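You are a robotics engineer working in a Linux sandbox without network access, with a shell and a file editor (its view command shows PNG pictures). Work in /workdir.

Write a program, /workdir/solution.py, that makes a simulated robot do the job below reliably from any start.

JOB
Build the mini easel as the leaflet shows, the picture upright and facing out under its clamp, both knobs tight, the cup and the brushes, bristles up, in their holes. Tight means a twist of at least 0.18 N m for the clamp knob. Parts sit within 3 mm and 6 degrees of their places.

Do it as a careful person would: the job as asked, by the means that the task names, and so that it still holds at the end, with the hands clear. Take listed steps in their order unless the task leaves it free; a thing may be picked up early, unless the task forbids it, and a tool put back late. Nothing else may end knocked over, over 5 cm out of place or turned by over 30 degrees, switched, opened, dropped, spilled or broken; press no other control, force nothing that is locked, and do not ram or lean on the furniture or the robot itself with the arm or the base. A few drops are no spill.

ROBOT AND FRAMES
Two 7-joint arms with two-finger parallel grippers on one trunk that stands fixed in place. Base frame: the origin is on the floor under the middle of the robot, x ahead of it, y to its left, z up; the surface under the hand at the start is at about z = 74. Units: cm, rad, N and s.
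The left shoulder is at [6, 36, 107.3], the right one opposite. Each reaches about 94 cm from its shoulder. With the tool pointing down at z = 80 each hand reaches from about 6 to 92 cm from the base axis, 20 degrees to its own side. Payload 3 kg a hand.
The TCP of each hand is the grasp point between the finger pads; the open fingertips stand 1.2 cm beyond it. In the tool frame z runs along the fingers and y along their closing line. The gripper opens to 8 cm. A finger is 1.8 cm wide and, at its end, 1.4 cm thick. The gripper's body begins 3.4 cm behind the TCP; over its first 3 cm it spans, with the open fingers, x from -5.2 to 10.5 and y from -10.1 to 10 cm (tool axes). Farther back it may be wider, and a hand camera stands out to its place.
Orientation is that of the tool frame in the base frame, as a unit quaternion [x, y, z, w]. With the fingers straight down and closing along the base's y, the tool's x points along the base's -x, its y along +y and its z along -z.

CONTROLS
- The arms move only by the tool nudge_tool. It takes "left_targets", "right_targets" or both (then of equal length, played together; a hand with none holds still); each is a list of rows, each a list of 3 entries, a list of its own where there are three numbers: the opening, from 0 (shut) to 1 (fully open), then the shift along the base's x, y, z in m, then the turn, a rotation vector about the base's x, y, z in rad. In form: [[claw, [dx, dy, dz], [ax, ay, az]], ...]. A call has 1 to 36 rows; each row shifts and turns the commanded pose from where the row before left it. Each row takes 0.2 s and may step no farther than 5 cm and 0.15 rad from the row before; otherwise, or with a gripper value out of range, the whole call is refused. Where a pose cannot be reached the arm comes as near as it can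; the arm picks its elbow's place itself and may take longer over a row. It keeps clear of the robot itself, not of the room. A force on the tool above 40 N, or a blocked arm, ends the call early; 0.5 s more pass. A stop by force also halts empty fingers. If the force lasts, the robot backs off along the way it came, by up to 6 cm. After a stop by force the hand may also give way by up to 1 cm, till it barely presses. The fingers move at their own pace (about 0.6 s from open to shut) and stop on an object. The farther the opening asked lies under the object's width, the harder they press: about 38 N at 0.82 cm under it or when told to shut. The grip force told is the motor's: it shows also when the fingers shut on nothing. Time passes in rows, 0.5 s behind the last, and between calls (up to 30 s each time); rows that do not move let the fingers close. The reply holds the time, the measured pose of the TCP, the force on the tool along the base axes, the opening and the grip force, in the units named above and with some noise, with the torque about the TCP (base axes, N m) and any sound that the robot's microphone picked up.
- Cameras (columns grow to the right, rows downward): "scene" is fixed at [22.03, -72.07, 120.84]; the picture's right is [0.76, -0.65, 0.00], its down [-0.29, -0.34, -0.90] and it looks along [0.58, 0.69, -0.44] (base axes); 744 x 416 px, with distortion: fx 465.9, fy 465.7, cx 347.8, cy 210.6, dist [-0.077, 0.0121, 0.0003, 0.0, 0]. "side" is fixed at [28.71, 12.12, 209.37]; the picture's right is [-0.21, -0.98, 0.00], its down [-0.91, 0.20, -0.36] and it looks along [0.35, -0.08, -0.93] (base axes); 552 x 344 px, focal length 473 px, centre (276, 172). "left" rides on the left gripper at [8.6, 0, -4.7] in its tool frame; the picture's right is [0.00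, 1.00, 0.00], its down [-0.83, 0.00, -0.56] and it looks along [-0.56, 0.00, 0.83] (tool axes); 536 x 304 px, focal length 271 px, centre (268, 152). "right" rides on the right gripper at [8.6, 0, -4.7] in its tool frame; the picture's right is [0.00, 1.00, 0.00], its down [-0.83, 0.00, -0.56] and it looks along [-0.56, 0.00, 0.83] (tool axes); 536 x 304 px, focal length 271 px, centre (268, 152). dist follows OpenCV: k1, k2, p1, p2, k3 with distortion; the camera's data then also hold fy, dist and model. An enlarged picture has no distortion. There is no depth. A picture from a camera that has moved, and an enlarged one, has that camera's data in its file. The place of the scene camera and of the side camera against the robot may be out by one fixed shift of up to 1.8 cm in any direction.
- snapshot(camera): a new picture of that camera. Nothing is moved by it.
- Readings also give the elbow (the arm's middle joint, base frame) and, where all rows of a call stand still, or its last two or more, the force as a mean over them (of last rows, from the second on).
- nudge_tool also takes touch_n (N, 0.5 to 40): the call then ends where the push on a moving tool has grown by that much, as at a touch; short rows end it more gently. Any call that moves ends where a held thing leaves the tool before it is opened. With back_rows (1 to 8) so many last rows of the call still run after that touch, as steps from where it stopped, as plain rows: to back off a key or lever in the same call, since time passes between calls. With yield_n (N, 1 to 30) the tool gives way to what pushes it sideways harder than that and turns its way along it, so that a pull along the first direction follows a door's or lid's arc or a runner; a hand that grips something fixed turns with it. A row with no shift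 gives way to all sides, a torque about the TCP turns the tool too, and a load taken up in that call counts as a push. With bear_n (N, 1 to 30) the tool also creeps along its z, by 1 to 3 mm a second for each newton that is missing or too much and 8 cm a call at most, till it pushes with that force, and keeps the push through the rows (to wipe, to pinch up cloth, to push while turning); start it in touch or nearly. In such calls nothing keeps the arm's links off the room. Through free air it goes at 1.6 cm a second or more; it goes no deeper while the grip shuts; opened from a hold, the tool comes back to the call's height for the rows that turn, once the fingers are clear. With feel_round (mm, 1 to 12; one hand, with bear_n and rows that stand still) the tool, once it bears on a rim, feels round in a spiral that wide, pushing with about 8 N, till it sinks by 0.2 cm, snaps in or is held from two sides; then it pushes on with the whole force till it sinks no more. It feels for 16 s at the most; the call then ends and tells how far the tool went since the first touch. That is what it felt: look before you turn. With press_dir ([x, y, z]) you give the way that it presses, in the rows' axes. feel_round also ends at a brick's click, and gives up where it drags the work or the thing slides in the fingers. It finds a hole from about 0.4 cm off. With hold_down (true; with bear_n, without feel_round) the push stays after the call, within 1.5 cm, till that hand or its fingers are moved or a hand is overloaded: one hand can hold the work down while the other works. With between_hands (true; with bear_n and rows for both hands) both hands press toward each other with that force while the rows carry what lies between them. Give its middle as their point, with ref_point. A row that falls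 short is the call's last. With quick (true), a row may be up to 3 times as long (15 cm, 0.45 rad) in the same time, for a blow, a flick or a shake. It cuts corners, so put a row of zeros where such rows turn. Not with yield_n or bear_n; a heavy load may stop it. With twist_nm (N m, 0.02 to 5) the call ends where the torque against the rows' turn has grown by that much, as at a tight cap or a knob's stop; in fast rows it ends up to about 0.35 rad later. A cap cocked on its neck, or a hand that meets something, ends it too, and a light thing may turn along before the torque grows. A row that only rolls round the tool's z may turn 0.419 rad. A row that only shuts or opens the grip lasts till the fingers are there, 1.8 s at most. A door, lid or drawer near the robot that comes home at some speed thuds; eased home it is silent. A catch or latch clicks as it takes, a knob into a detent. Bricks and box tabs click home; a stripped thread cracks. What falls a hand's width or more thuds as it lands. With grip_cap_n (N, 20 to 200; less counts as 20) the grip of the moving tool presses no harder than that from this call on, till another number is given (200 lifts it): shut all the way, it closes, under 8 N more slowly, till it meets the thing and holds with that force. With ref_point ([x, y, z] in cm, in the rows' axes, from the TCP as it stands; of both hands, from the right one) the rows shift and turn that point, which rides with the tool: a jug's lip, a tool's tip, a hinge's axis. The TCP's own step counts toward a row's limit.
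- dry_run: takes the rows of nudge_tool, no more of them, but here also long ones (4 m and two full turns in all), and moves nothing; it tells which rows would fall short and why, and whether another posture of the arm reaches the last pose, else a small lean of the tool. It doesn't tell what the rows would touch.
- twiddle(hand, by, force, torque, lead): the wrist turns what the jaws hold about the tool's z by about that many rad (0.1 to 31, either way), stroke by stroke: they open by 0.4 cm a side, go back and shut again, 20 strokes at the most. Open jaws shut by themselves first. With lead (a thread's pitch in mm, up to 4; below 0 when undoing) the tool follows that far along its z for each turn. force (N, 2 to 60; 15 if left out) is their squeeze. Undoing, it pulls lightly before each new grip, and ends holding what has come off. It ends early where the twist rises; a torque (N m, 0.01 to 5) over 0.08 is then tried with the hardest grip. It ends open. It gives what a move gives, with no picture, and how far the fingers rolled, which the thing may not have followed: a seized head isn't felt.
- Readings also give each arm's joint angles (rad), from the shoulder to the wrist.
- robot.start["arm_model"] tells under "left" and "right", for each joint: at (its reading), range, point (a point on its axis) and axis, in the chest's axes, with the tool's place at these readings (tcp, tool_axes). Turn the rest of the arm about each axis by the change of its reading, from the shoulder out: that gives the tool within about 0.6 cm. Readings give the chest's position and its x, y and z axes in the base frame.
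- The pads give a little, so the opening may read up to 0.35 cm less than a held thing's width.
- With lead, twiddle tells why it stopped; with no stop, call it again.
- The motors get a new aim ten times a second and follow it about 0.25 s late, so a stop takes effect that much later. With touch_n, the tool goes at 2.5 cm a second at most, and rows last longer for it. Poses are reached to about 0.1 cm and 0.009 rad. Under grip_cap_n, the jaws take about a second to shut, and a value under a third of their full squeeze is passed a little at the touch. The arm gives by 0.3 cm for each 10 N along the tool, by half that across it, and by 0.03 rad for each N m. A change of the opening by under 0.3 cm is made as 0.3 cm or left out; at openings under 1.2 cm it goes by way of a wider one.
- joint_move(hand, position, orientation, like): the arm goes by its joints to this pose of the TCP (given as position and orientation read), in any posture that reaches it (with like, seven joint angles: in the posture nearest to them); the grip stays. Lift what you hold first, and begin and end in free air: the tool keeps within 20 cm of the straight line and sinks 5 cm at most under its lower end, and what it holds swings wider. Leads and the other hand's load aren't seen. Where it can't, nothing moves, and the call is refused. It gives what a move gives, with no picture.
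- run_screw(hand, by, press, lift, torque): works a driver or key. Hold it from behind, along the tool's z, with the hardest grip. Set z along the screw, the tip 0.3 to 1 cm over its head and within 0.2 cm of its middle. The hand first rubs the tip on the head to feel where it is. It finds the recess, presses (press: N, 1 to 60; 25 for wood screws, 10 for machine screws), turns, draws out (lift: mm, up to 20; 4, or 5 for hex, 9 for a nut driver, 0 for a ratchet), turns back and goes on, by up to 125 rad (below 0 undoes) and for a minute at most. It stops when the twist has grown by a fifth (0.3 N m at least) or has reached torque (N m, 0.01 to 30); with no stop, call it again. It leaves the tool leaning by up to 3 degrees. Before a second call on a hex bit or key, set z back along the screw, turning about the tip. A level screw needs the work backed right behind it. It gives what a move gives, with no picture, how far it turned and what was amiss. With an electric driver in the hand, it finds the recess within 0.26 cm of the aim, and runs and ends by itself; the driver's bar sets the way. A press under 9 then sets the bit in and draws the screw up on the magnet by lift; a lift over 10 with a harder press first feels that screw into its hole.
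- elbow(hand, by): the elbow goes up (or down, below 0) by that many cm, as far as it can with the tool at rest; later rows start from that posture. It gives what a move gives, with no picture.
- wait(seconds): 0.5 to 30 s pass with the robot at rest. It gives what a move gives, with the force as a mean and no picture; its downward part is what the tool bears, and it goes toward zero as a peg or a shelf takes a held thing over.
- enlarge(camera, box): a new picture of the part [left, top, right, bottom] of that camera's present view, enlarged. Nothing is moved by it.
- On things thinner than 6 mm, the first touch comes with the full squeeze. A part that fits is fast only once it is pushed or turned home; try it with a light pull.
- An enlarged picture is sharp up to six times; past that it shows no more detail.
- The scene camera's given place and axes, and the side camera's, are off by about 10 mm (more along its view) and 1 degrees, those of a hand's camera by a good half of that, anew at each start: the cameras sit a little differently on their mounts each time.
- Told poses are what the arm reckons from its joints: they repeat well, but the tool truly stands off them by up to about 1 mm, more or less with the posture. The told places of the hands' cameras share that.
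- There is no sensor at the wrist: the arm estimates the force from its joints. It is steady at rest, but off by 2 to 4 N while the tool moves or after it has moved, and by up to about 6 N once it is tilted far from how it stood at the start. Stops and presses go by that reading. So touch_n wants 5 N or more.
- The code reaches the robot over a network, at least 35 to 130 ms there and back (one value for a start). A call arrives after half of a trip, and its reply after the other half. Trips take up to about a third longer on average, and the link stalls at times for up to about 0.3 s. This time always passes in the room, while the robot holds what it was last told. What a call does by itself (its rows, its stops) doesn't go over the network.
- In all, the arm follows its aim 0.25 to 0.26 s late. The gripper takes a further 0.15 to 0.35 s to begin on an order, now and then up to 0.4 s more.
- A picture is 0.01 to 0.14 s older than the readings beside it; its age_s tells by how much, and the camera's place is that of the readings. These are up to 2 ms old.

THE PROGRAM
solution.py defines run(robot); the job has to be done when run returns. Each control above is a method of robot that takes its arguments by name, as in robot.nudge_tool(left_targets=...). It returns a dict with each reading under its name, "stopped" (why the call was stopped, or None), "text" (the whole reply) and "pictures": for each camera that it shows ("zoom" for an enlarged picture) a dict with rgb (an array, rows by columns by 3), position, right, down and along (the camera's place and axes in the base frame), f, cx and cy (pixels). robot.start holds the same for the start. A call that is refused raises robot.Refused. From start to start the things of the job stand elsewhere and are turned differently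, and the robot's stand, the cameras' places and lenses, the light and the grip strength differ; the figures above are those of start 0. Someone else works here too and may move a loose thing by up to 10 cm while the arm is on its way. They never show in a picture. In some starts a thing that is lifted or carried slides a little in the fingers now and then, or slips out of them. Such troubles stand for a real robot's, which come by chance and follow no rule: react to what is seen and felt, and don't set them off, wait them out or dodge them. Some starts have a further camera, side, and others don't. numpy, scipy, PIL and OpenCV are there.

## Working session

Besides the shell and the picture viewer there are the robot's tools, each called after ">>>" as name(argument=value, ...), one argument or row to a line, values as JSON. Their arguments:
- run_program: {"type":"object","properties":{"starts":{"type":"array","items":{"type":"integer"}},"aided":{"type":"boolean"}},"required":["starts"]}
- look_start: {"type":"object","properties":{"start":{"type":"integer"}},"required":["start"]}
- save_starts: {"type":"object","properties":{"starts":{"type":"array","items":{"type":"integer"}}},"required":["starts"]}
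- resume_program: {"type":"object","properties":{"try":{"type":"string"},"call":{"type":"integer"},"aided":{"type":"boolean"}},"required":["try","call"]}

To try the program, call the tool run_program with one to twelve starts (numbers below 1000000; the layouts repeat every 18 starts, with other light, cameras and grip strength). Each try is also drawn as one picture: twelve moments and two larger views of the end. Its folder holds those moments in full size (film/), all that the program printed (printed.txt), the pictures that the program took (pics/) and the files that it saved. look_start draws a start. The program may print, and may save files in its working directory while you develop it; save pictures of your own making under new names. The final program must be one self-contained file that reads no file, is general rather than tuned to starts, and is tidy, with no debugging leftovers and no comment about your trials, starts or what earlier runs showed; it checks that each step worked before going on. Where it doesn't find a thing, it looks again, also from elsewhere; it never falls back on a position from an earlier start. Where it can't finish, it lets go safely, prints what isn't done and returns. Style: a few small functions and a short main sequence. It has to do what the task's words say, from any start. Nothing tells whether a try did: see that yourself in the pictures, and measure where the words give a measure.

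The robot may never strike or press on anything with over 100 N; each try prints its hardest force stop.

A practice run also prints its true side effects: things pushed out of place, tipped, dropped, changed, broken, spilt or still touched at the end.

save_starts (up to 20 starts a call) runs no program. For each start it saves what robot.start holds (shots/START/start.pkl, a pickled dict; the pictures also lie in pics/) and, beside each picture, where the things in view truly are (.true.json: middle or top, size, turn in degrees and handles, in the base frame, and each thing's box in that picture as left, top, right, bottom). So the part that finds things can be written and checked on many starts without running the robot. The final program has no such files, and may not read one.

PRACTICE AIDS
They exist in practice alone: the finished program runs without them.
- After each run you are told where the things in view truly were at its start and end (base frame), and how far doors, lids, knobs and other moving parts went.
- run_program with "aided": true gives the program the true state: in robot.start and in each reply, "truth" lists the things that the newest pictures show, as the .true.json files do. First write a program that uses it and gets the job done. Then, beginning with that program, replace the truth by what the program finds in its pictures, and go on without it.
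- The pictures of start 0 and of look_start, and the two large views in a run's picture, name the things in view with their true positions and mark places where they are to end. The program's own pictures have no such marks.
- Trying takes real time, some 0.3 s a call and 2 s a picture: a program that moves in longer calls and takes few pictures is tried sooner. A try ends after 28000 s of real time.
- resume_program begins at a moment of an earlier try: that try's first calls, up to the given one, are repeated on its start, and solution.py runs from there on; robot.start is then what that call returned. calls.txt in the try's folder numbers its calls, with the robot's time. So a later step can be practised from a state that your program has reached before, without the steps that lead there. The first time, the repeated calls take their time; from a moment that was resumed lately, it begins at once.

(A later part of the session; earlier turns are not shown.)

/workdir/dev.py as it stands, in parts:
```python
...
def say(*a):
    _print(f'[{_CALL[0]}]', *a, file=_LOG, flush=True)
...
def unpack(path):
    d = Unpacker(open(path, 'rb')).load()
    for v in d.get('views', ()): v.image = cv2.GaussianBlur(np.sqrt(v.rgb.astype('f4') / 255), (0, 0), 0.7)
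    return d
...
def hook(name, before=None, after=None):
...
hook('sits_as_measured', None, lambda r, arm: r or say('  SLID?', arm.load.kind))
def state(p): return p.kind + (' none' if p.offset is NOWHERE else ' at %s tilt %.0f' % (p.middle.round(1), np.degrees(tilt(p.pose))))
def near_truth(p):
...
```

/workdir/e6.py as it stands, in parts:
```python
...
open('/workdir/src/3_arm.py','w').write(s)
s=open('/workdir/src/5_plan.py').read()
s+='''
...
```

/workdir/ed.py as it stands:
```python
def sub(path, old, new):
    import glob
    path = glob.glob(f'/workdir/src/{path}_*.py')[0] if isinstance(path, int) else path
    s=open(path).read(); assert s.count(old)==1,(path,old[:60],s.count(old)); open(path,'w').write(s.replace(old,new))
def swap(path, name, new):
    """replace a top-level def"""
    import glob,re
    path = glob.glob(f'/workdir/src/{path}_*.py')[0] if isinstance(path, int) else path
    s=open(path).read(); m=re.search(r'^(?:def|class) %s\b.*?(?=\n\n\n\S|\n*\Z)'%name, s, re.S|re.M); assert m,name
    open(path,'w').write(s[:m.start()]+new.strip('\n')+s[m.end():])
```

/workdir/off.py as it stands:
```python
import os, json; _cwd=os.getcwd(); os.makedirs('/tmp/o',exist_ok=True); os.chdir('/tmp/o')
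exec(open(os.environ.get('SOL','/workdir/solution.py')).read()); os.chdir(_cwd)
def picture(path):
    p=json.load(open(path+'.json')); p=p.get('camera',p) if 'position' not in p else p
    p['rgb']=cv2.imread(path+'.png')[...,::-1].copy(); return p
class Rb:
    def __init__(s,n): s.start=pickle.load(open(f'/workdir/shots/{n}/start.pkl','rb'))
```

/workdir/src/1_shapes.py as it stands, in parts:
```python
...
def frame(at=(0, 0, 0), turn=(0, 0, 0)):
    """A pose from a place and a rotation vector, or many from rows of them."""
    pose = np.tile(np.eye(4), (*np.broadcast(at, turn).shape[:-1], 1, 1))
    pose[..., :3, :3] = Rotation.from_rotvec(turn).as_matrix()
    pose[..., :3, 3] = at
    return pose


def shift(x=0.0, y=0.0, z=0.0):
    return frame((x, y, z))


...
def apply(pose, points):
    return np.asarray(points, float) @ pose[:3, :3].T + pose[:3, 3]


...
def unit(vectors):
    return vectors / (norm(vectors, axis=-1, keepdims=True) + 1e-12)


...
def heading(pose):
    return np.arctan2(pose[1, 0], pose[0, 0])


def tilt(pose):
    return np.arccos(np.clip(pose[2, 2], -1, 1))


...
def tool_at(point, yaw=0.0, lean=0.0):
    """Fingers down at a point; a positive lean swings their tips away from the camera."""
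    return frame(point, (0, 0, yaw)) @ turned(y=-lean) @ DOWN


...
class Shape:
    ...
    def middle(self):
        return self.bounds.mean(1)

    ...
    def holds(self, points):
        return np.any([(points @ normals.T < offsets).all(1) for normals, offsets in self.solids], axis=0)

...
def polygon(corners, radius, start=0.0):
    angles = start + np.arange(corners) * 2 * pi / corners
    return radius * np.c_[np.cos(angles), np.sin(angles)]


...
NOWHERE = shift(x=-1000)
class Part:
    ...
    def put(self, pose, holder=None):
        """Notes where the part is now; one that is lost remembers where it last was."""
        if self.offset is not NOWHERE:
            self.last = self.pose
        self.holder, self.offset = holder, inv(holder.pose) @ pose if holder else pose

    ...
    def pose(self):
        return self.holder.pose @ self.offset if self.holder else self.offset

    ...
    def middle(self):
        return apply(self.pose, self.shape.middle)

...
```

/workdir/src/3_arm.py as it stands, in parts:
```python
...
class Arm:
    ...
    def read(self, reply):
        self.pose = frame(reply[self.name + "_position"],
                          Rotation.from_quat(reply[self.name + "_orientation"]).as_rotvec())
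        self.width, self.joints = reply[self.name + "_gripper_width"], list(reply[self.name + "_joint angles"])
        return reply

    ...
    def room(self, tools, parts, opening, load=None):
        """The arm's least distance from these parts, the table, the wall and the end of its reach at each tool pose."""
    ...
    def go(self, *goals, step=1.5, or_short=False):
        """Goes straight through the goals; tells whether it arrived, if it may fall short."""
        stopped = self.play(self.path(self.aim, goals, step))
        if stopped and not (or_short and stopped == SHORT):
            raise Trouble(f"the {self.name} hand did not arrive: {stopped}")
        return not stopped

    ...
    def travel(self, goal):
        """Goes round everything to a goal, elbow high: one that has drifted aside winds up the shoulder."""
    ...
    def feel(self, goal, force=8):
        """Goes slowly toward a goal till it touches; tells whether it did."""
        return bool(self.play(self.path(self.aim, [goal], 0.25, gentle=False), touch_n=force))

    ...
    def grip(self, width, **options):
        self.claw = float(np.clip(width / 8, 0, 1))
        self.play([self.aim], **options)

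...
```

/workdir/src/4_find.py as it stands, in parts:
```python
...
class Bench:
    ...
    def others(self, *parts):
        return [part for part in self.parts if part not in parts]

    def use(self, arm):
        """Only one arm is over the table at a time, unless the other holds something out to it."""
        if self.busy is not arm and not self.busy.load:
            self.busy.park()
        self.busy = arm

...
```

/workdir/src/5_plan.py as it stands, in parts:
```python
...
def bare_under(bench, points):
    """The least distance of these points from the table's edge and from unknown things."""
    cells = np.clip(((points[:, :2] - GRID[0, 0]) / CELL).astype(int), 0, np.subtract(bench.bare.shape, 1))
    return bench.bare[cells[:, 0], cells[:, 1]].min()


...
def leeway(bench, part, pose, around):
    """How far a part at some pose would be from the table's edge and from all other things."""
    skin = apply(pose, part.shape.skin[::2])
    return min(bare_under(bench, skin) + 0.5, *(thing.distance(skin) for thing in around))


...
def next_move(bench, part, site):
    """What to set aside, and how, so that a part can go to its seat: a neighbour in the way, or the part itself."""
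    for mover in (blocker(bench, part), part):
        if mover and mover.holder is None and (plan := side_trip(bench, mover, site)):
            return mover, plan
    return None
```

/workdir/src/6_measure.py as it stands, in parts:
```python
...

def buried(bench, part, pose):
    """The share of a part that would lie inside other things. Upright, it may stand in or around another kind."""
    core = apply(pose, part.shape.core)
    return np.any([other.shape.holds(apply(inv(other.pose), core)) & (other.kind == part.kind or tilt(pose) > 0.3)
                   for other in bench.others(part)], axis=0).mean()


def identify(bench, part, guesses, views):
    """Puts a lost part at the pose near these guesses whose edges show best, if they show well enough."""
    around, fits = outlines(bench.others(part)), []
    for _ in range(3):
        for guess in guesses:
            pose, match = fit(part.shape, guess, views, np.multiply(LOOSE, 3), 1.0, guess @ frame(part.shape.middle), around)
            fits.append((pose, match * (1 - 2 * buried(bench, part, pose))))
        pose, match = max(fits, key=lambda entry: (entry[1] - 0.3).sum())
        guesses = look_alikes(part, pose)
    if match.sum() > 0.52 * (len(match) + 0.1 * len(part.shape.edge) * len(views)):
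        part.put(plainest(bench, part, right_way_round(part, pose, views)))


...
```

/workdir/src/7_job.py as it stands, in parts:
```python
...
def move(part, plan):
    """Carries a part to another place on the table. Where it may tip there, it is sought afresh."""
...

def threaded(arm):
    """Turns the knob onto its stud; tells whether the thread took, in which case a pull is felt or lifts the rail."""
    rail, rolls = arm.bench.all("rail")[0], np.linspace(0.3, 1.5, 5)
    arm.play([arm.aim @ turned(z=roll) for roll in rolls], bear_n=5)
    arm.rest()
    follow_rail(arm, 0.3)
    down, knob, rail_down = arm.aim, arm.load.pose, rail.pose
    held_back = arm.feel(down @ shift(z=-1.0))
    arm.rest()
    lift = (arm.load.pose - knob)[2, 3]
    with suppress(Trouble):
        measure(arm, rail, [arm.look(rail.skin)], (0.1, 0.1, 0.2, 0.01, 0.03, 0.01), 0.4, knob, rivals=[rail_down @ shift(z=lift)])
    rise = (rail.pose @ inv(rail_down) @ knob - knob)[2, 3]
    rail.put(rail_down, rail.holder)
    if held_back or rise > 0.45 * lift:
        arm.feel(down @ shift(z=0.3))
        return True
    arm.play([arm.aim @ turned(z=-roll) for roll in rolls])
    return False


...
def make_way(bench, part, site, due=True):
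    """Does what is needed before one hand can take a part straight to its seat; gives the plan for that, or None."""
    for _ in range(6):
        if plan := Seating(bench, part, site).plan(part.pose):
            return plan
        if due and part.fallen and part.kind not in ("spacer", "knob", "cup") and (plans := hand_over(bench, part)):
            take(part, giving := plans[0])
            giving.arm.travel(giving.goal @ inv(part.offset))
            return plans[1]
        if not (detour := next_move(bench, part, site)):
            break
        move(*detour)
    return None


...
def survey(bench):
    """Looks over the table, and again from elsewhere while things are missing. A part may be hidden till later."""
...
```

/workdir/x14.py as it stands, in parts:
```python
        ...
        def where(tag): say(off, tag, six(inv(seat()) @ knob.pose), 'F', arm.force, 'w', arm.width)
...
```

```bash
cd /workdir && cat > e7.py <<'E'
from ed import *
s=open('/workdir/src/5_plan.py').read()
s+='''

def buried(part, pose, around):
    """The share of a part at some pose that would lie inside these things."""
    core = apply(pose, part.shape.core)
    return np.mean(np.any([thing.shape.holds(apply(inv(thing.pose), core)) for thing in around], axis=0))


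def pushes(bench, part):
    """Steps along which a part could slide freely, those that end on open table near the robot first."""
    around, found = bench.others(part), []
    for step in np.vstack([polygon(16, length, heading(bench.base.pose)) for length in (4, 8, 13)]):
        poses = [shift(*share * step) @ part.pose for share in np.linspace(0, 1, 7)]
        if np.ptp([buried(part, pose, around) for pose in poses]) < 0.02 and bare_under(bench, part.skin + (*step, 0)) > 4:
            gain = min(leeway(bench, part, poses[-1], around), 5) - 0.1 * norm(part.middle[:2] + step - (44, 0))
            found.append((gain + bench.dice.random(), np.r_[step, 0]))
    return [step for _, step in sorted(found, key=lambda entry: -entry[0])]


def stroke(bench, part):
    """An arm, and the tool poses between which its shut fingertips push a part to a better place; or None."""
    dice, count = bench.dice, 200
    for step in pushes(bench, part):
        way, spots = unit(step), apply(part.pose, dice.choice(part.shape.core, count))
        skin = part.skin - spots[:, None]
        behind = np.where(abs(np.cross(skin, way)[..., 2]) < 2, skin @ way, 0).min(1)
        starts = np.maximum(spots + np.outer(behind - 2.6, way) + (0, 0, 0.8), (0, -np.inf, bench.table + 1.6))
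        tools = np.array([tool_at(start, dice.uniform(-pi, pi), dice.uniform(-0.4, 0.8)) for start in starts])
        stages = [(tools @ shift(z=-back), bench.parts) for back in (0, 6)]
        stages += [(frame(share * step + way) @ tools, bench.others(part)) for share in (0.3, 0.6, 1)]
        rooms = np.array([np.min([arm.room(poses, around, 0) for poses, around in stages], axis=0) for arm in bench.arms])
        merits = np.minimum(rooms, 1) - 0.05 * abs(np.cross(spots - part.middle, way)[:, 2]) - 9 * (rooms < 0.3)
        side, best = np.unravel_index(merits.argmax(), merits.shape)
        if merits.max() > -1:
            return bench.arms[side], tools[best], frame(step + way) @ tools[best]
    return None
'''
open('/workdir/src/5_plan.py','w').write(s)
s=open('/workdir/src/6_measure.py').read()
a=s.index('def buried('); b=s.index('def identify(')
open('/workdir/src/6_measure.py','w').write(s[:a]+s[b:])
sub(6,'''            fits.append((pose, match * (1 - 2 * buried(bench, part, pose))))
''','''            solid = [other for other in bench.others(part) if other.kind == part.kind or tilt(pose) > 0.3]
            fits.append((pose, match * (1 - 2 * buried(part, pose, solid))))
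''')
sub(6,'''whose edges show best, if they show well enough."""''','''whose edges show best, if they show well enough.

    It cannot lie inside other things, though upright it may stand in or around those of another kind.
    """''')
sub(7,'''def threaded(arm):''','''def shove(bench, part):
    """Pushes a part that the hands cannot take as it lies, and seeks it afresh; tells whether there was a way to."""
    if part.holder or not (found := stroke(bench, part)):
        return False
    arm, start, end = found
    bench.use(arm)
    arm.grip(0)
    arm.travel(start @ shift(z=-6))
    if not arm.feel(start):
        arm.feel(end, 15)
    part.put(frame((arm.pose - start)[:3, 3] * (1, 1, 0)) @ part.pose)
    part.put(NOWHERE)
    arm.go(arm.aim @ shift(z=-6))
    survey(bench)
    return True


def threaded(arm):''')
sub(7,'''        if not (detour := next_move(bench, part, site)):
            break
        move(*detour)
''','''        if detour := next_move(bench, part, site):
            move(*detour)
        elif not (due and shove(bench, part)):
            break
''')
sub('dev.py',"def state(p):","hook('stroke', None, lambda r, b, part: say('  SHOVE', state(part), r and (r[0].name, r[1][:3, 3], r[1][:3, 2], (r[2] - r[1])[:2, 3])))\ndef state(p):")
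E
python3 e7.py; ./mk.sh x0.py; cat t15.py | head -12; ls runs/049_start7[026]/c*.pkl | tr '\n' ' '
```

```text
# why no plan: t15.py pkl kind
exec(open('off.py').read())
for path in sys.argv[1:]:
    d=unpack(path); b=d['bench']; part=next(p for p in b.job if p.holder is not b.base and (p is not b.base or '043' in path))
    print(path,state(part),'axes',part.pose[:3,:3].T.round(2).tolist(),'wall',b.wall)
    ch=grasps_aside(part)
    for name,around in (('all',b.others(part)),('none',[])):
        g=grips(b,part,part.pose,around,ch); print(' ',name,len(g),max([p.merit for p in g.values()],default=0))
    for o in b.others(part)*("WHO" in os.environ):
        g=grips(b,part,part.pose,b.others(part,o),ch)
        if g: print('   without',o.kind,len(g),'%.2f'%max(p.merit for p in g.values()))
runs/049_start70/c120.pkl runs/049_start70/c363.pkl runs/049_start70/c540.pkl runs/049_start70/c652.pkl runs/049_start72/c199.pkl runs/049_start72/c476.pkl runs/049_start72/c591.pkl runs/049_start76/c163.pkl runs/049_start76/c359.pkl runs/049_start76/c567.pkl runs/049_start76/c759.pkl runs/049_start76/c871.pkl 
```

```bash
cd /workdir && ls runs/049_start70/*.pkl runs/049_start76/s*.pkl | grep -E "/(s|c)" | tr '\n' ' '; cat > t19.py <<'E'
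exec(open('off.py').read())
say=print
for path in sys.argv[1:]:
    d=unpack(path); b=d['bench']; part=next(p for p in b.job if p.holder is not b.base and (p is not b.base or '043' in path))
    if part.offset is NOWHERE: part.put(part.last)
    t=time.time(); print(path, len(pushes(b,part)), 'pushes; base', b.base.pose[:2,3]); stroke(b,part); print('   %.1f s'%(time.time()-t))
E
python3 t19.py $(ls runs/049_start70/s5_*.pkl | tail -1) runs/049_start72/c591.pkl runs/049_start76/c871.pkl runs/048_start55/c548.pkl runs/048_start66/c411.pkl runs/052_start107/c698.pkl
```

```text
runs/049_start70/c120.pkl runs/049_start70/c363.pkl runs/049_start70/c540.pkl runs/049_start70/c652.pkl runs/049_start70/s0.pkl runs/049_start70/s1_279.pkl runs/049_start70/s2_316.pkl runs/049_start70/s3_350.pkl runs/049_start70/s3_451.pkl runs/049_start70/s4_486.pkl runs/049_start70/s5_524.pkl runs/049_start70/s5_652.pkl runs/049_start70/s5_713.pkl runs/049_start76/s0.pkl runs/049_start76/s1_343.pkl runs/049_start76/s1_498.pkl runs/049_start76/s2_551.pkl runs/049_start76/s2_671.pkl runs/049_start76/s3_723.pkl runs/049_start76/s3_871.pkl runs/049_start76/s3_955.pkl runs/049_start70/s5_713.pkl 21 pushes; base [57.84  3.97]
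  SHOVE ledge at [59.9 14.3 78.7] tilt 55 ('right', array([53.52,  6.65, 83.34]), array([ 0.41,  0.45, -0.79]), array([-0.17, 14.  ]))
   2.2 s
runs/049_start72/c591.pkl 6 pushes; base [58.04 -0.17]
  SHOVE spacer at [57.   2.6 76.4] tilt 0 ('left', array([56.55, -1.99, 78.04]), array([ 0.37, -0.04, -0.93]), array([ 0.08, 14.  ]))
   2.0 s
runs/049_start76/c871.pkl 25 pushes; base [57.9  -3.92]
  SHOVE spacer at [61.3 14.2 75.1] tilt 0 ('left', array([58.08, 17.3 , 75.9 ]), array([ 0.07,  0.13, -0.99]), array([ 3.51, -3.56]))
   24.6 s
runs/048_start55/c548.pkl 18 pushes; base [58.41  2.72]
  SHOVE post at [91.7 21.6 76.4] tilt 100 ('left', array([83.87, 26.13, 79.41]), array([ 0.1 , -0.5 , -0.86]), array([-1.99, -4.59]))
   6.6 s
runs/048_start66/c411.pkl 15 pushes; base [57.99  0.29]
  SHOVE spacer at [57.4  9.  76.9] tilt 89 ('left', array([56.45,  4.63, 78.89]), array([ 0.45, -0.05, -0.89]), array([-0.02,  9.  ]))
   1.9 s
runs/052_start107/c698.pkl 32 pushes; base [57.96 -3.91]
  SHOVE rail at [ 42.  -15.   75.2] tilt 90 ('left', array([42.21, -3.94, 75.6 ]), array([ 0.07, -0.22, -0.97]), array([-0.02, -5.  ]))
   2.0 s
```

```bash
cd /workdir && ls && wc -l src/*.py && cat mk.sh x21.py x10.py x20.py
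```

```text
b2.sh
brief.sh
dev.py
e1.py
e2.py
e3.py
e4.py
e5.py
e6.py
e7.py
ed.py
geo1.py
geo2.py
geo3.py
geo4.py
he.pkl
lib0.py
mk.sh
mont.py
off.py
pics
runs
shots
showlog.py
solution.py
src
src_old
src_old2
src_old3
src_old4
src_old5
start0
t1.py
t10.py
t11.py
t12.py
t13.py
t14.py
t15.py
t16.py
t17.py
t18.py
t19.py
t2.py
t3.py
t4.py
t5.py
t6.py
t7.py
t8.py
t9.py
view
vis0.py
x0.py
x1.py
x10.py
x11.py
x12.py
x13.py
x14.py
x15.py
x16.py
x17.py
x18.py
x19.py
x2.py
x20.py
x21.py
x3.py
x4.py
x5.py
x6.py
x7.py
x8.py
  284 src/1_shapes.py
  142 src/2_vision.py
  223 src/3_arm.py
  285 src/4_find.py
  275 src/5_plan.py
  220 src/6_measure.py
  328 src/7_job.py
 1757 total
#!/bin/bash
# mk.sh experiment.py : builds a development solution.py
cd /workdir; cat src/[1-9]*.py dev.py "$@" > solution.py; python3 -c "import ast;ast.parse(open('solution.py').read())"
@traced
def run(robot):
    b=restore(robot,'/workdir/runs/052_start104/c583.pkl'); arm=b.arms[0]; arm.aim=arm.pose
    def tellj(tag): say(tag, np.array(arm.joints), arm.pose[:3,3], arm.pose[:3,2])
    tellj('start')
    park=tool_at((38, 48, 112))
    arm.robot.elbow(hand='left',by=20)
    arm.play(arm.path(arm.aim,arm.route(park),4.0)); tellj('stuck')
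    high=shift(z=119-arm.aim[2,3])@arm.aim
    say(robot.dry_run(**arm.rows([high]))['text'][-400:])
    for name,T,like in [('high',high,1),('highdown',tool_at(high[:3,3]),1),('park',park,1),('same',arm.aim,1),('high any',high,0),('park any',park,0)]:
        try:
            k=dict(like=arm.plain_joints) if like else {}
            arm.read(robot.joint_move(hand='left',position=T[:3,3].tolist(),orientation=Rotation.from_matrix(T[:3,:3]).as_quat().tolist(),**k)); tellj(name); break
        except robot.Refused as e: say(name,'refused',e)
run = traced(run)

# practice: the fingers let parts fall once, somewhere on a carry
_dice = None
KINDS = globals().get('KINDS', ('base', 'post', 'spacer', 'ledge', 'clamp', 'rail', 'knob', 'cup', 'brush')); CHANCE = globals().get('CHANCE', 0.6); _DONE = set()
def _drop(arm, goal):
    global _dice; _dice = _dice or np.random.default_rng(int(abs(arm.bench.base.pose[0, 3]) * 1e6))
    part = arm.load
    if part.kind in KINDS and id(part) not in _DONE:
        _DONE.add(id(part))
        if _dice.random() < CHANCE:
            poses = arm.path(arm.aim, arm.route(goal), 3.0); k = _dice.integers(1, max(2, len(poses) - 1))
            arm.play(poses[:k]); say('DROP', state(part))
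            arm.claw = (arm.width + 1.2) / 8; arm.play(poses[k:k + 3] or [arm.aim]); arm.rest(); arm.grip(0)
            raise Trouble('practice drop')
_insert = insert
def insert(arm, twin, wary):
    part = arm.load
    _drop(arm, seat_of(arm.bench, part) @ shift(z=HOLDS[part.kind].entry + 2) @ twin @ inv(part.offset))
    return _insert(arm, twin, wary)
hook('take', None, lambda r, part, plan: part.kind == 'base' and _drop(plan.arm, shift(z=LIFT) @ plan.goal @ inv(part.offset)))
run = traced(run)
```

```bash
cd /workdir && cat src/7_job.py
```

```text
# ---------------------------------------------------------------- handling

PITCH, TWIST = 1.0, 0.3                             # of the knobs' thread in mm, and their tightening in N m


def check_on(arm, part):
    """Measures a part from just before the grip; it counts as lost if it is not there."""
    views, middle = [arm.look(part.skin)], part.pose @ frame(part.shape.middle)
    if part.holder is arm.partner:
        return measure(arm, part, views, LOOSE, pivot=middle, rivals=slid(part) + look_alikes(part, part.pose))
    try:
        if part.holder:
            return measure(arm, part, views, RATTLE)
        if tilt(part.pose) > 0.01:
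            return measure(arm, part, views, np.divide(LOOSE, 3), pivot=middle)
        height = part.pose[2, 3]
        measure(arm, part, views, (1, 1, 0.08, 0, 0, 0.3), rivals=[part.pose @ turned(z=pi)] * (TURNS.get(part.kind) == 2))
        return part.put(shift(z=height - part.pose[2, 3]) @ part.pose)
    except Trouble:
        part.put(NOWHERE)
        raise


def take(part, plan):
    """Looks at a part from close by, grips it and lifts it free, or has the other hand let go of it."""
    arm, grasp, giver = plan.arm, plan.grasp, plan.arm.partner
    arm.bench.use(arm)
    part.put(plan.start, part.holder)
    arm.grip(plan.width + SLACK)
    arm.travel(part.pose @ grasp @ shift(z=-9))
    check_on(arm, part)
    if gap(part.pose, plan.start)[1] > 0.5:
        raise Trouble(f"the {part.kind} lies the other way round")
    tool = part.pose @ grasp
    arm.go(tool @ shift(z=-4))
    if arm.feel(tool, 12) and gap(arm.pose, tool)[0] > 0.5:
        raise Trouble(f"the fingers met something at the {part.kind}")
    arm.grip(0)
    if arm.empty or not -0.45 - 2 * part.fallen < arm.width - plan.width < 0.25:
        arm.grip(max(plan.width, arm.width) + SLACK)
        raise Trouble(f"the fingers missed the {part.kind}")
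    gripped = arm.pose @ shift(z=(inv(arm.pose) @ tool)[2, 3]) @ inv(grasp)
    if giver.load:
        let_go(giver, gripped, arm)
        giver.park()
    else:
        part.home = part.home if part.fallen else (part.pose, part.holder)
        part.put(gripped, arm)
        arm.go(shift(z=LIFT) @ arm.aim, step=1.0)


def let_go(arm, pose, holder=None):
    """Leaves the load at a pose and draws the hand back."""
    arm.load.put(pose, holder)
    arm.grip(arm.width + SLACK)
    arm.go(arm.aim @ shift(z=-7))


def move(part, plan):
    """Carries a part to another place on the table. Where it may tip there, it is sought afresh."""
    arm, spot, fallen = plan.arm, plan.goal, part.fallen
    take(part, plan)
    with suppress(Trouble if fallen else ()):
        grasp_of(arm)
    arm.travel(shift(z=LIFT) @ spot @ inv(part.offset))
    arm.bring(shift(z=-0.4) @ spot)
    if arm.empty or (part.pose - spot)[2, 3] > 0.45:
        raise Trouble(f"the {part.kind} did not come down on the table")
    let_go(arm, NOWHERE if fallen else spot)
    if fallen:
        survey(arm.bench)


def shove(bench, part):
    """Pushes a part that the hands cannot take as it lies, and seeks it afresh; tells whether there was a way to."""
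    if part.holder or not (found := stroke(bench, part)):
        return False
    arm, start, end = found
    bench.use(arm)
    arm.grip(0)
    arm.travel(start @ shift(z=-6))
    if not arm.feel(start):
        arm.feel(end, 15)
    part.put(frame((arm.pose - start)[:3, 3] * (1, 1, 0)) @ part.pose)
    part.put(NOWHERE)
    arm.go(arm.aim @ shift(z=-6))
    survey(bench)
    return True


def threaded(arm):
    """Turns the knob onto its stud; tells whether the thread took, in which case a pull is felt or lifts the rail."""
    rail, rolls = arm.bench.all("rail")[0], np.linspace(0.3, 1.5, 5)
    arm.play([arm.aim @ turned(z=roll) for roll in rolls], bear_n=5)
    arm.rest()
    follow_rail(arm, 0.3)
    down, knob, rail_down = arm.aim, arm.load.pose, rail.pose
    held_back = arm.feel(down @ shift(z=-1.0))
    arm.rest()
    lift = (arm.load.pose - knob)[2, 3]
    with suppress(Trouble):
        measure(arm, rail, [arm.look(rail.skin)], (0.1, 0.1, 0.2, 0.01, 0.03, 0.01), 0.4, knob, rivals=[rail_down @ shift(z=lift)])
    rise = (rail.pose @ inv(rail_down) @ knob - knob)[2, 3]
    rail.put(rail_down, rail.holder)
    if held_back or rise > 0.45 * lift:
        arm.feel(down @ shift(z=0.3))
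        return True
    arm.play([arm.aim @ turned(z=-roll) for roll in rolls])
    return False


def peck(arm, seat, entry, caught, release):
    """Lowers the load to where seat() tells; at a rim, tries a little to each side. Tells whether it went in."""
    part, end = arm.load, release - 0.5 * (release < 1)
    for aside in [(0, 0), *polygon(6, 0.13)]:
        goal = seat() @ shift(*aside)
        for height in (entry + 0.9, entry + 0.4, end):
            if arm.bring(goal @ shift(z=height)):
                break
        height = (inv(goal) @ part.pose)[2, 3]
        if release + 0.4 < height < caught:
            arm.bring(goal @ shift(z=end), 20)
        if arm.empty or height < caught and (part.kind != "knob" or threaded(arm)):
            return True
        arm.bring(goal @ shift(z=max(entry, height) + 0.9), 25)
    arm.bring(seat() @ shift(z=max(entry, height) + 2), 25)
    return False


def insert(arm, twin, wary):
    """One try at putting the load into its seat; tells whether it went deep enough to be let go."""
    bench, part = arm.bench, arm.load
    hold = HOLDS[part.kind]
    before = shift(0, -2.5 * (part.kind == "canvas"), hold.entry + 2) @ twin @ grasp_of(arm)
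    target = np.vstack(list(bearers(bench, part).values()))
    arm.travel(nearby(arm, seat_of(bench, part) @ before, lambda tool: arm.sees(tool, target, [(part.shape, tool @ part.offset)])))
    sight(arm, part, 0.7)
    arm.travel(seat_of(bench, part) @ before)
    if wary and not sits_as_measured(arm):
        arm.go(shift(z=3) @ arm.aim)
        return False
    with suppress(Trouble):
        sight(arm, part, 0.2)
    return peck(arm, lambda: seat_of(bench, part), hold.entry, hold.caught, hold.release)


def tighten(arm):
    """Runs the knob in the fingers down its stud; tells whether the twist rose as asked at the end of the thread."""
    rolled = 0
    for _ in range(6):
        reply = arm.read(arm.robot.twiddle(hand=arm.name, by=31, torque=TWIST, lead=PITCH))
        arm.aim, rolled, stopped = arm.pose, rolled + reply["fingers rolled"], reply["stopped"] or ""
        if "nothing" in stopped or "torque" in stopped and rolled > 25:
            break
    return "torque" in stopped


def press_home(arm, ledge):
    """Pushes down a ledge that hangs askew on the posts, with the fingertips between them."""
    top, seat = (ledge.pose @ tool_at((0, LEDGE_HOLES, height), pi / 2, 0.75) for height in (17, 2.3))
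    arm.grip(0)
    arm.travel(top)
    arm.feel(seat, 15)
    arm.go(top)
    arm.grip(3)


def mount(part, plan):
    """Takes a part, leaves it in its seat and checks that it is there."""
    arm, bench = plan.arm, plan.arm.bench
    twin = inv(bench.base.pose @ part.seat @ shift(z=HOLDS[part.kind].release)) @ plan.goal
    take(part, plan)
    if not any(insert(arm, twin, attempt < 2) for attempt in range(4)):
        raise Trouble(f"the {part.kind} does not go in")
    fast = part.kind != "knob" or tighten(arm)
    let_go(arm, seat_of(bench, part) @ twin)
    for _ in range(3 if part.kind == "ledge" else 1):
        if fast and seated(arm, part):
            return part.put(part.pose, bench.base)
        if part.kind == "ledge":
            press_home(arm, part)
    part.put(NOWHERE)
    raise Trouble(f"the {part.kind} is not in its seat")


def make_way(bench, part, site, due=True):
    """Does what is needed before one hand can take a part straight to its seat; gives the plan for that, or None."""
    for _ in range(6):
        if plan := Seating(bench, part, site).plan(part.pose):
            return plan
        if due and part.fallen and part.kind not in ("spacer", "knob", "cup") and (plans := hand_over(bench, part)):
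            take(part, giving := plans[0])
            giving.arm.travel(giving.goal @ inv(part.offset))
            return plans[1]
        if detour := next_move(bench, part, site):
            move(*detour)
        elif not (due and shove(bench, part)):
            break
    return None


def put_back(arm):
    """Returns the load to where it stood or, failing that, lays it at a free spot or lowers it where it is."""
    bench, part = arm.bench, arm.load
    (home, holder), around = part.home, bench.others(part)
    spots = free_spots(bench, part, around)
    for spot in [home, *rests(bench, part, spots, around), *spots]:
        if plan := grips(bench, part, spot, around, {0: (inv(part.offset), 0, arm.width)}).get((arm, 0)):
            with suppress(Trouble):
                arm.travel(shift(z=LIFT + 2) @ plan.goal @ plan.grasp)
                if spot is not home or not holder:
                    break
                if peck(arm, lambda: plan.goal, 2.6, 1.6, 0):
                    return let_go(arm, plan.goal, holder)
    arm.feel(shift(z=bench.table - 0.4 - part.skin[:, 2].min()) @ arm.aim)
    return let_go(arm, NOWHERE)


def clear_hands(bench):
    """After a mishap: draws the hands back, empties and parks them."""
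    for arm in sorted(bench.arms, key=lambda arm: arm.load is not None):
        arm.rest()
        arm.aim = arm.pose
        if arm.load and arm.empty:
            arm.load.put(NOWHERE)
        arm.play(arm.path(arm.aim, [shift(z=4) @ arm.aim if arm.load else arm.aim @ shift(z=-4)], 1.0))
        if arm.load:
            put_back(arm)
        arm.park()


# ---------------------------------------------------------------- the job

def survey(bench):
    """Looks over the table, and again from elsewhere while things are missing. A part may be hidden till later."""
    views = []
    for stray in (0, 1, 1):
        views += bench.look_around(stray)
        bench.find_all(views)
        for part in bench.job * bench.begun:
            if part.offset is NOWHERE:
                hunt(bench, part, views)
        if not bench.missing:
            break
    for part in bench.missing:
        if not bench.begun or part not in bench.job[1:]:
            raise Trouble(f"the {part.kind} cannot be found")
    return views


def prepare(bench):
    """Finds the parts, and how the cameras sit on the hands."""
    for arm in bench.arms:
        arm.go(shift(z=bench.table + 38 - arm.pose[2, 3]) @ arm.pose)
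    bench.arms[1].park()
    views = survey(bench)
    for arm in bench.arms[::-1]:
        calibrate(arm, bench.all("base") + bench.all("ledge") + bench.all("rail"))
    bench.find_all(views)
    if bench.missing:
        raise Trouble(f"the {bench.missing[0].kind} cannot be found")
    canvas, = bench.all("canvas")
    canvas.put(right_way_round(canvas, canvas.pose, views), canvas.holder)
    for kind in ("spacer", "knob"):
        left, right = bench.all(kind)
        left.offset, right.offset = sorted((left.offset, right.offset), key=lambda pose: -pose[1, 3])
    bench.begun = True


def place_base(bench):
    """Stands the base where both hands can work on it, after moving what it would put out of reach."""
    site = choose_site(bench)
    for part in bench.job[1:]:
        if part.holder is None and part.offset is not NOWHERE:
            make_way(bench, part, site, due=False)
    if not (plan := make_way(bench, bench.base, site)):
        raise Trouble("no hand can bring the base into reach")
    move(bench.base, plan)


def recalibrate(bench):
    for arm in (bench.busy, bench.busy.partner):
        calibrate(arm, [bench.base])


def install(bench, part):
    """Brings a part to its seat, unless it has dropped into that by itself."""
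    seats = bench.base.pose @ part.seat @ twins(part)
    if any(np.less(gap(seat, part.pose), (0.6, 0.15)).all() for seat in seats):
        return part.put(part.pose, bench.base)
    if part.offset is NOWHERE:
        raise Trouble(f"the {part.kind} cannot be found")
    if not (plan := make_way(bench, part, bench.base.pose)):
        part.put(NOWHERE)
        raise Trouble(f"no hand can bring the {part.kind} to its place")
    return mount(part, plan)


def persist(step, bench, *things):
    """Does a step; after a mishap, clears the hands, looks at everything afresh and tries again."""
    for attempt in range(6):
        try:
            if attempt:
                clear_hands(bench)
            if attempt and bench.begun:
                survey(bench)
            return step(bench, *things)
        except (Trouble, bench.busy.robot.Refused) as trouble:
            reason = trouble
            print(f"Trying again: {reason}.")
    raise Trouble(reason)


def run(robot):
    bench = Bench(robot)
    try:
        for step in (prepare, place_base, recalibrate):
            persist(step, bench)
        for part in bench.job[1:]:
            persist(install, bench, part)
    except Trouble as trouble:
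        print(f"Stopped: {trouble}. Not in place:", ", ".join(p.kind for p in bench.job[1:] if p.holder is not bench.base))
        with suppress(Trouble):
            clear_hands(bench)
    with suppress(Trouble):
        bench.busy.park()
```

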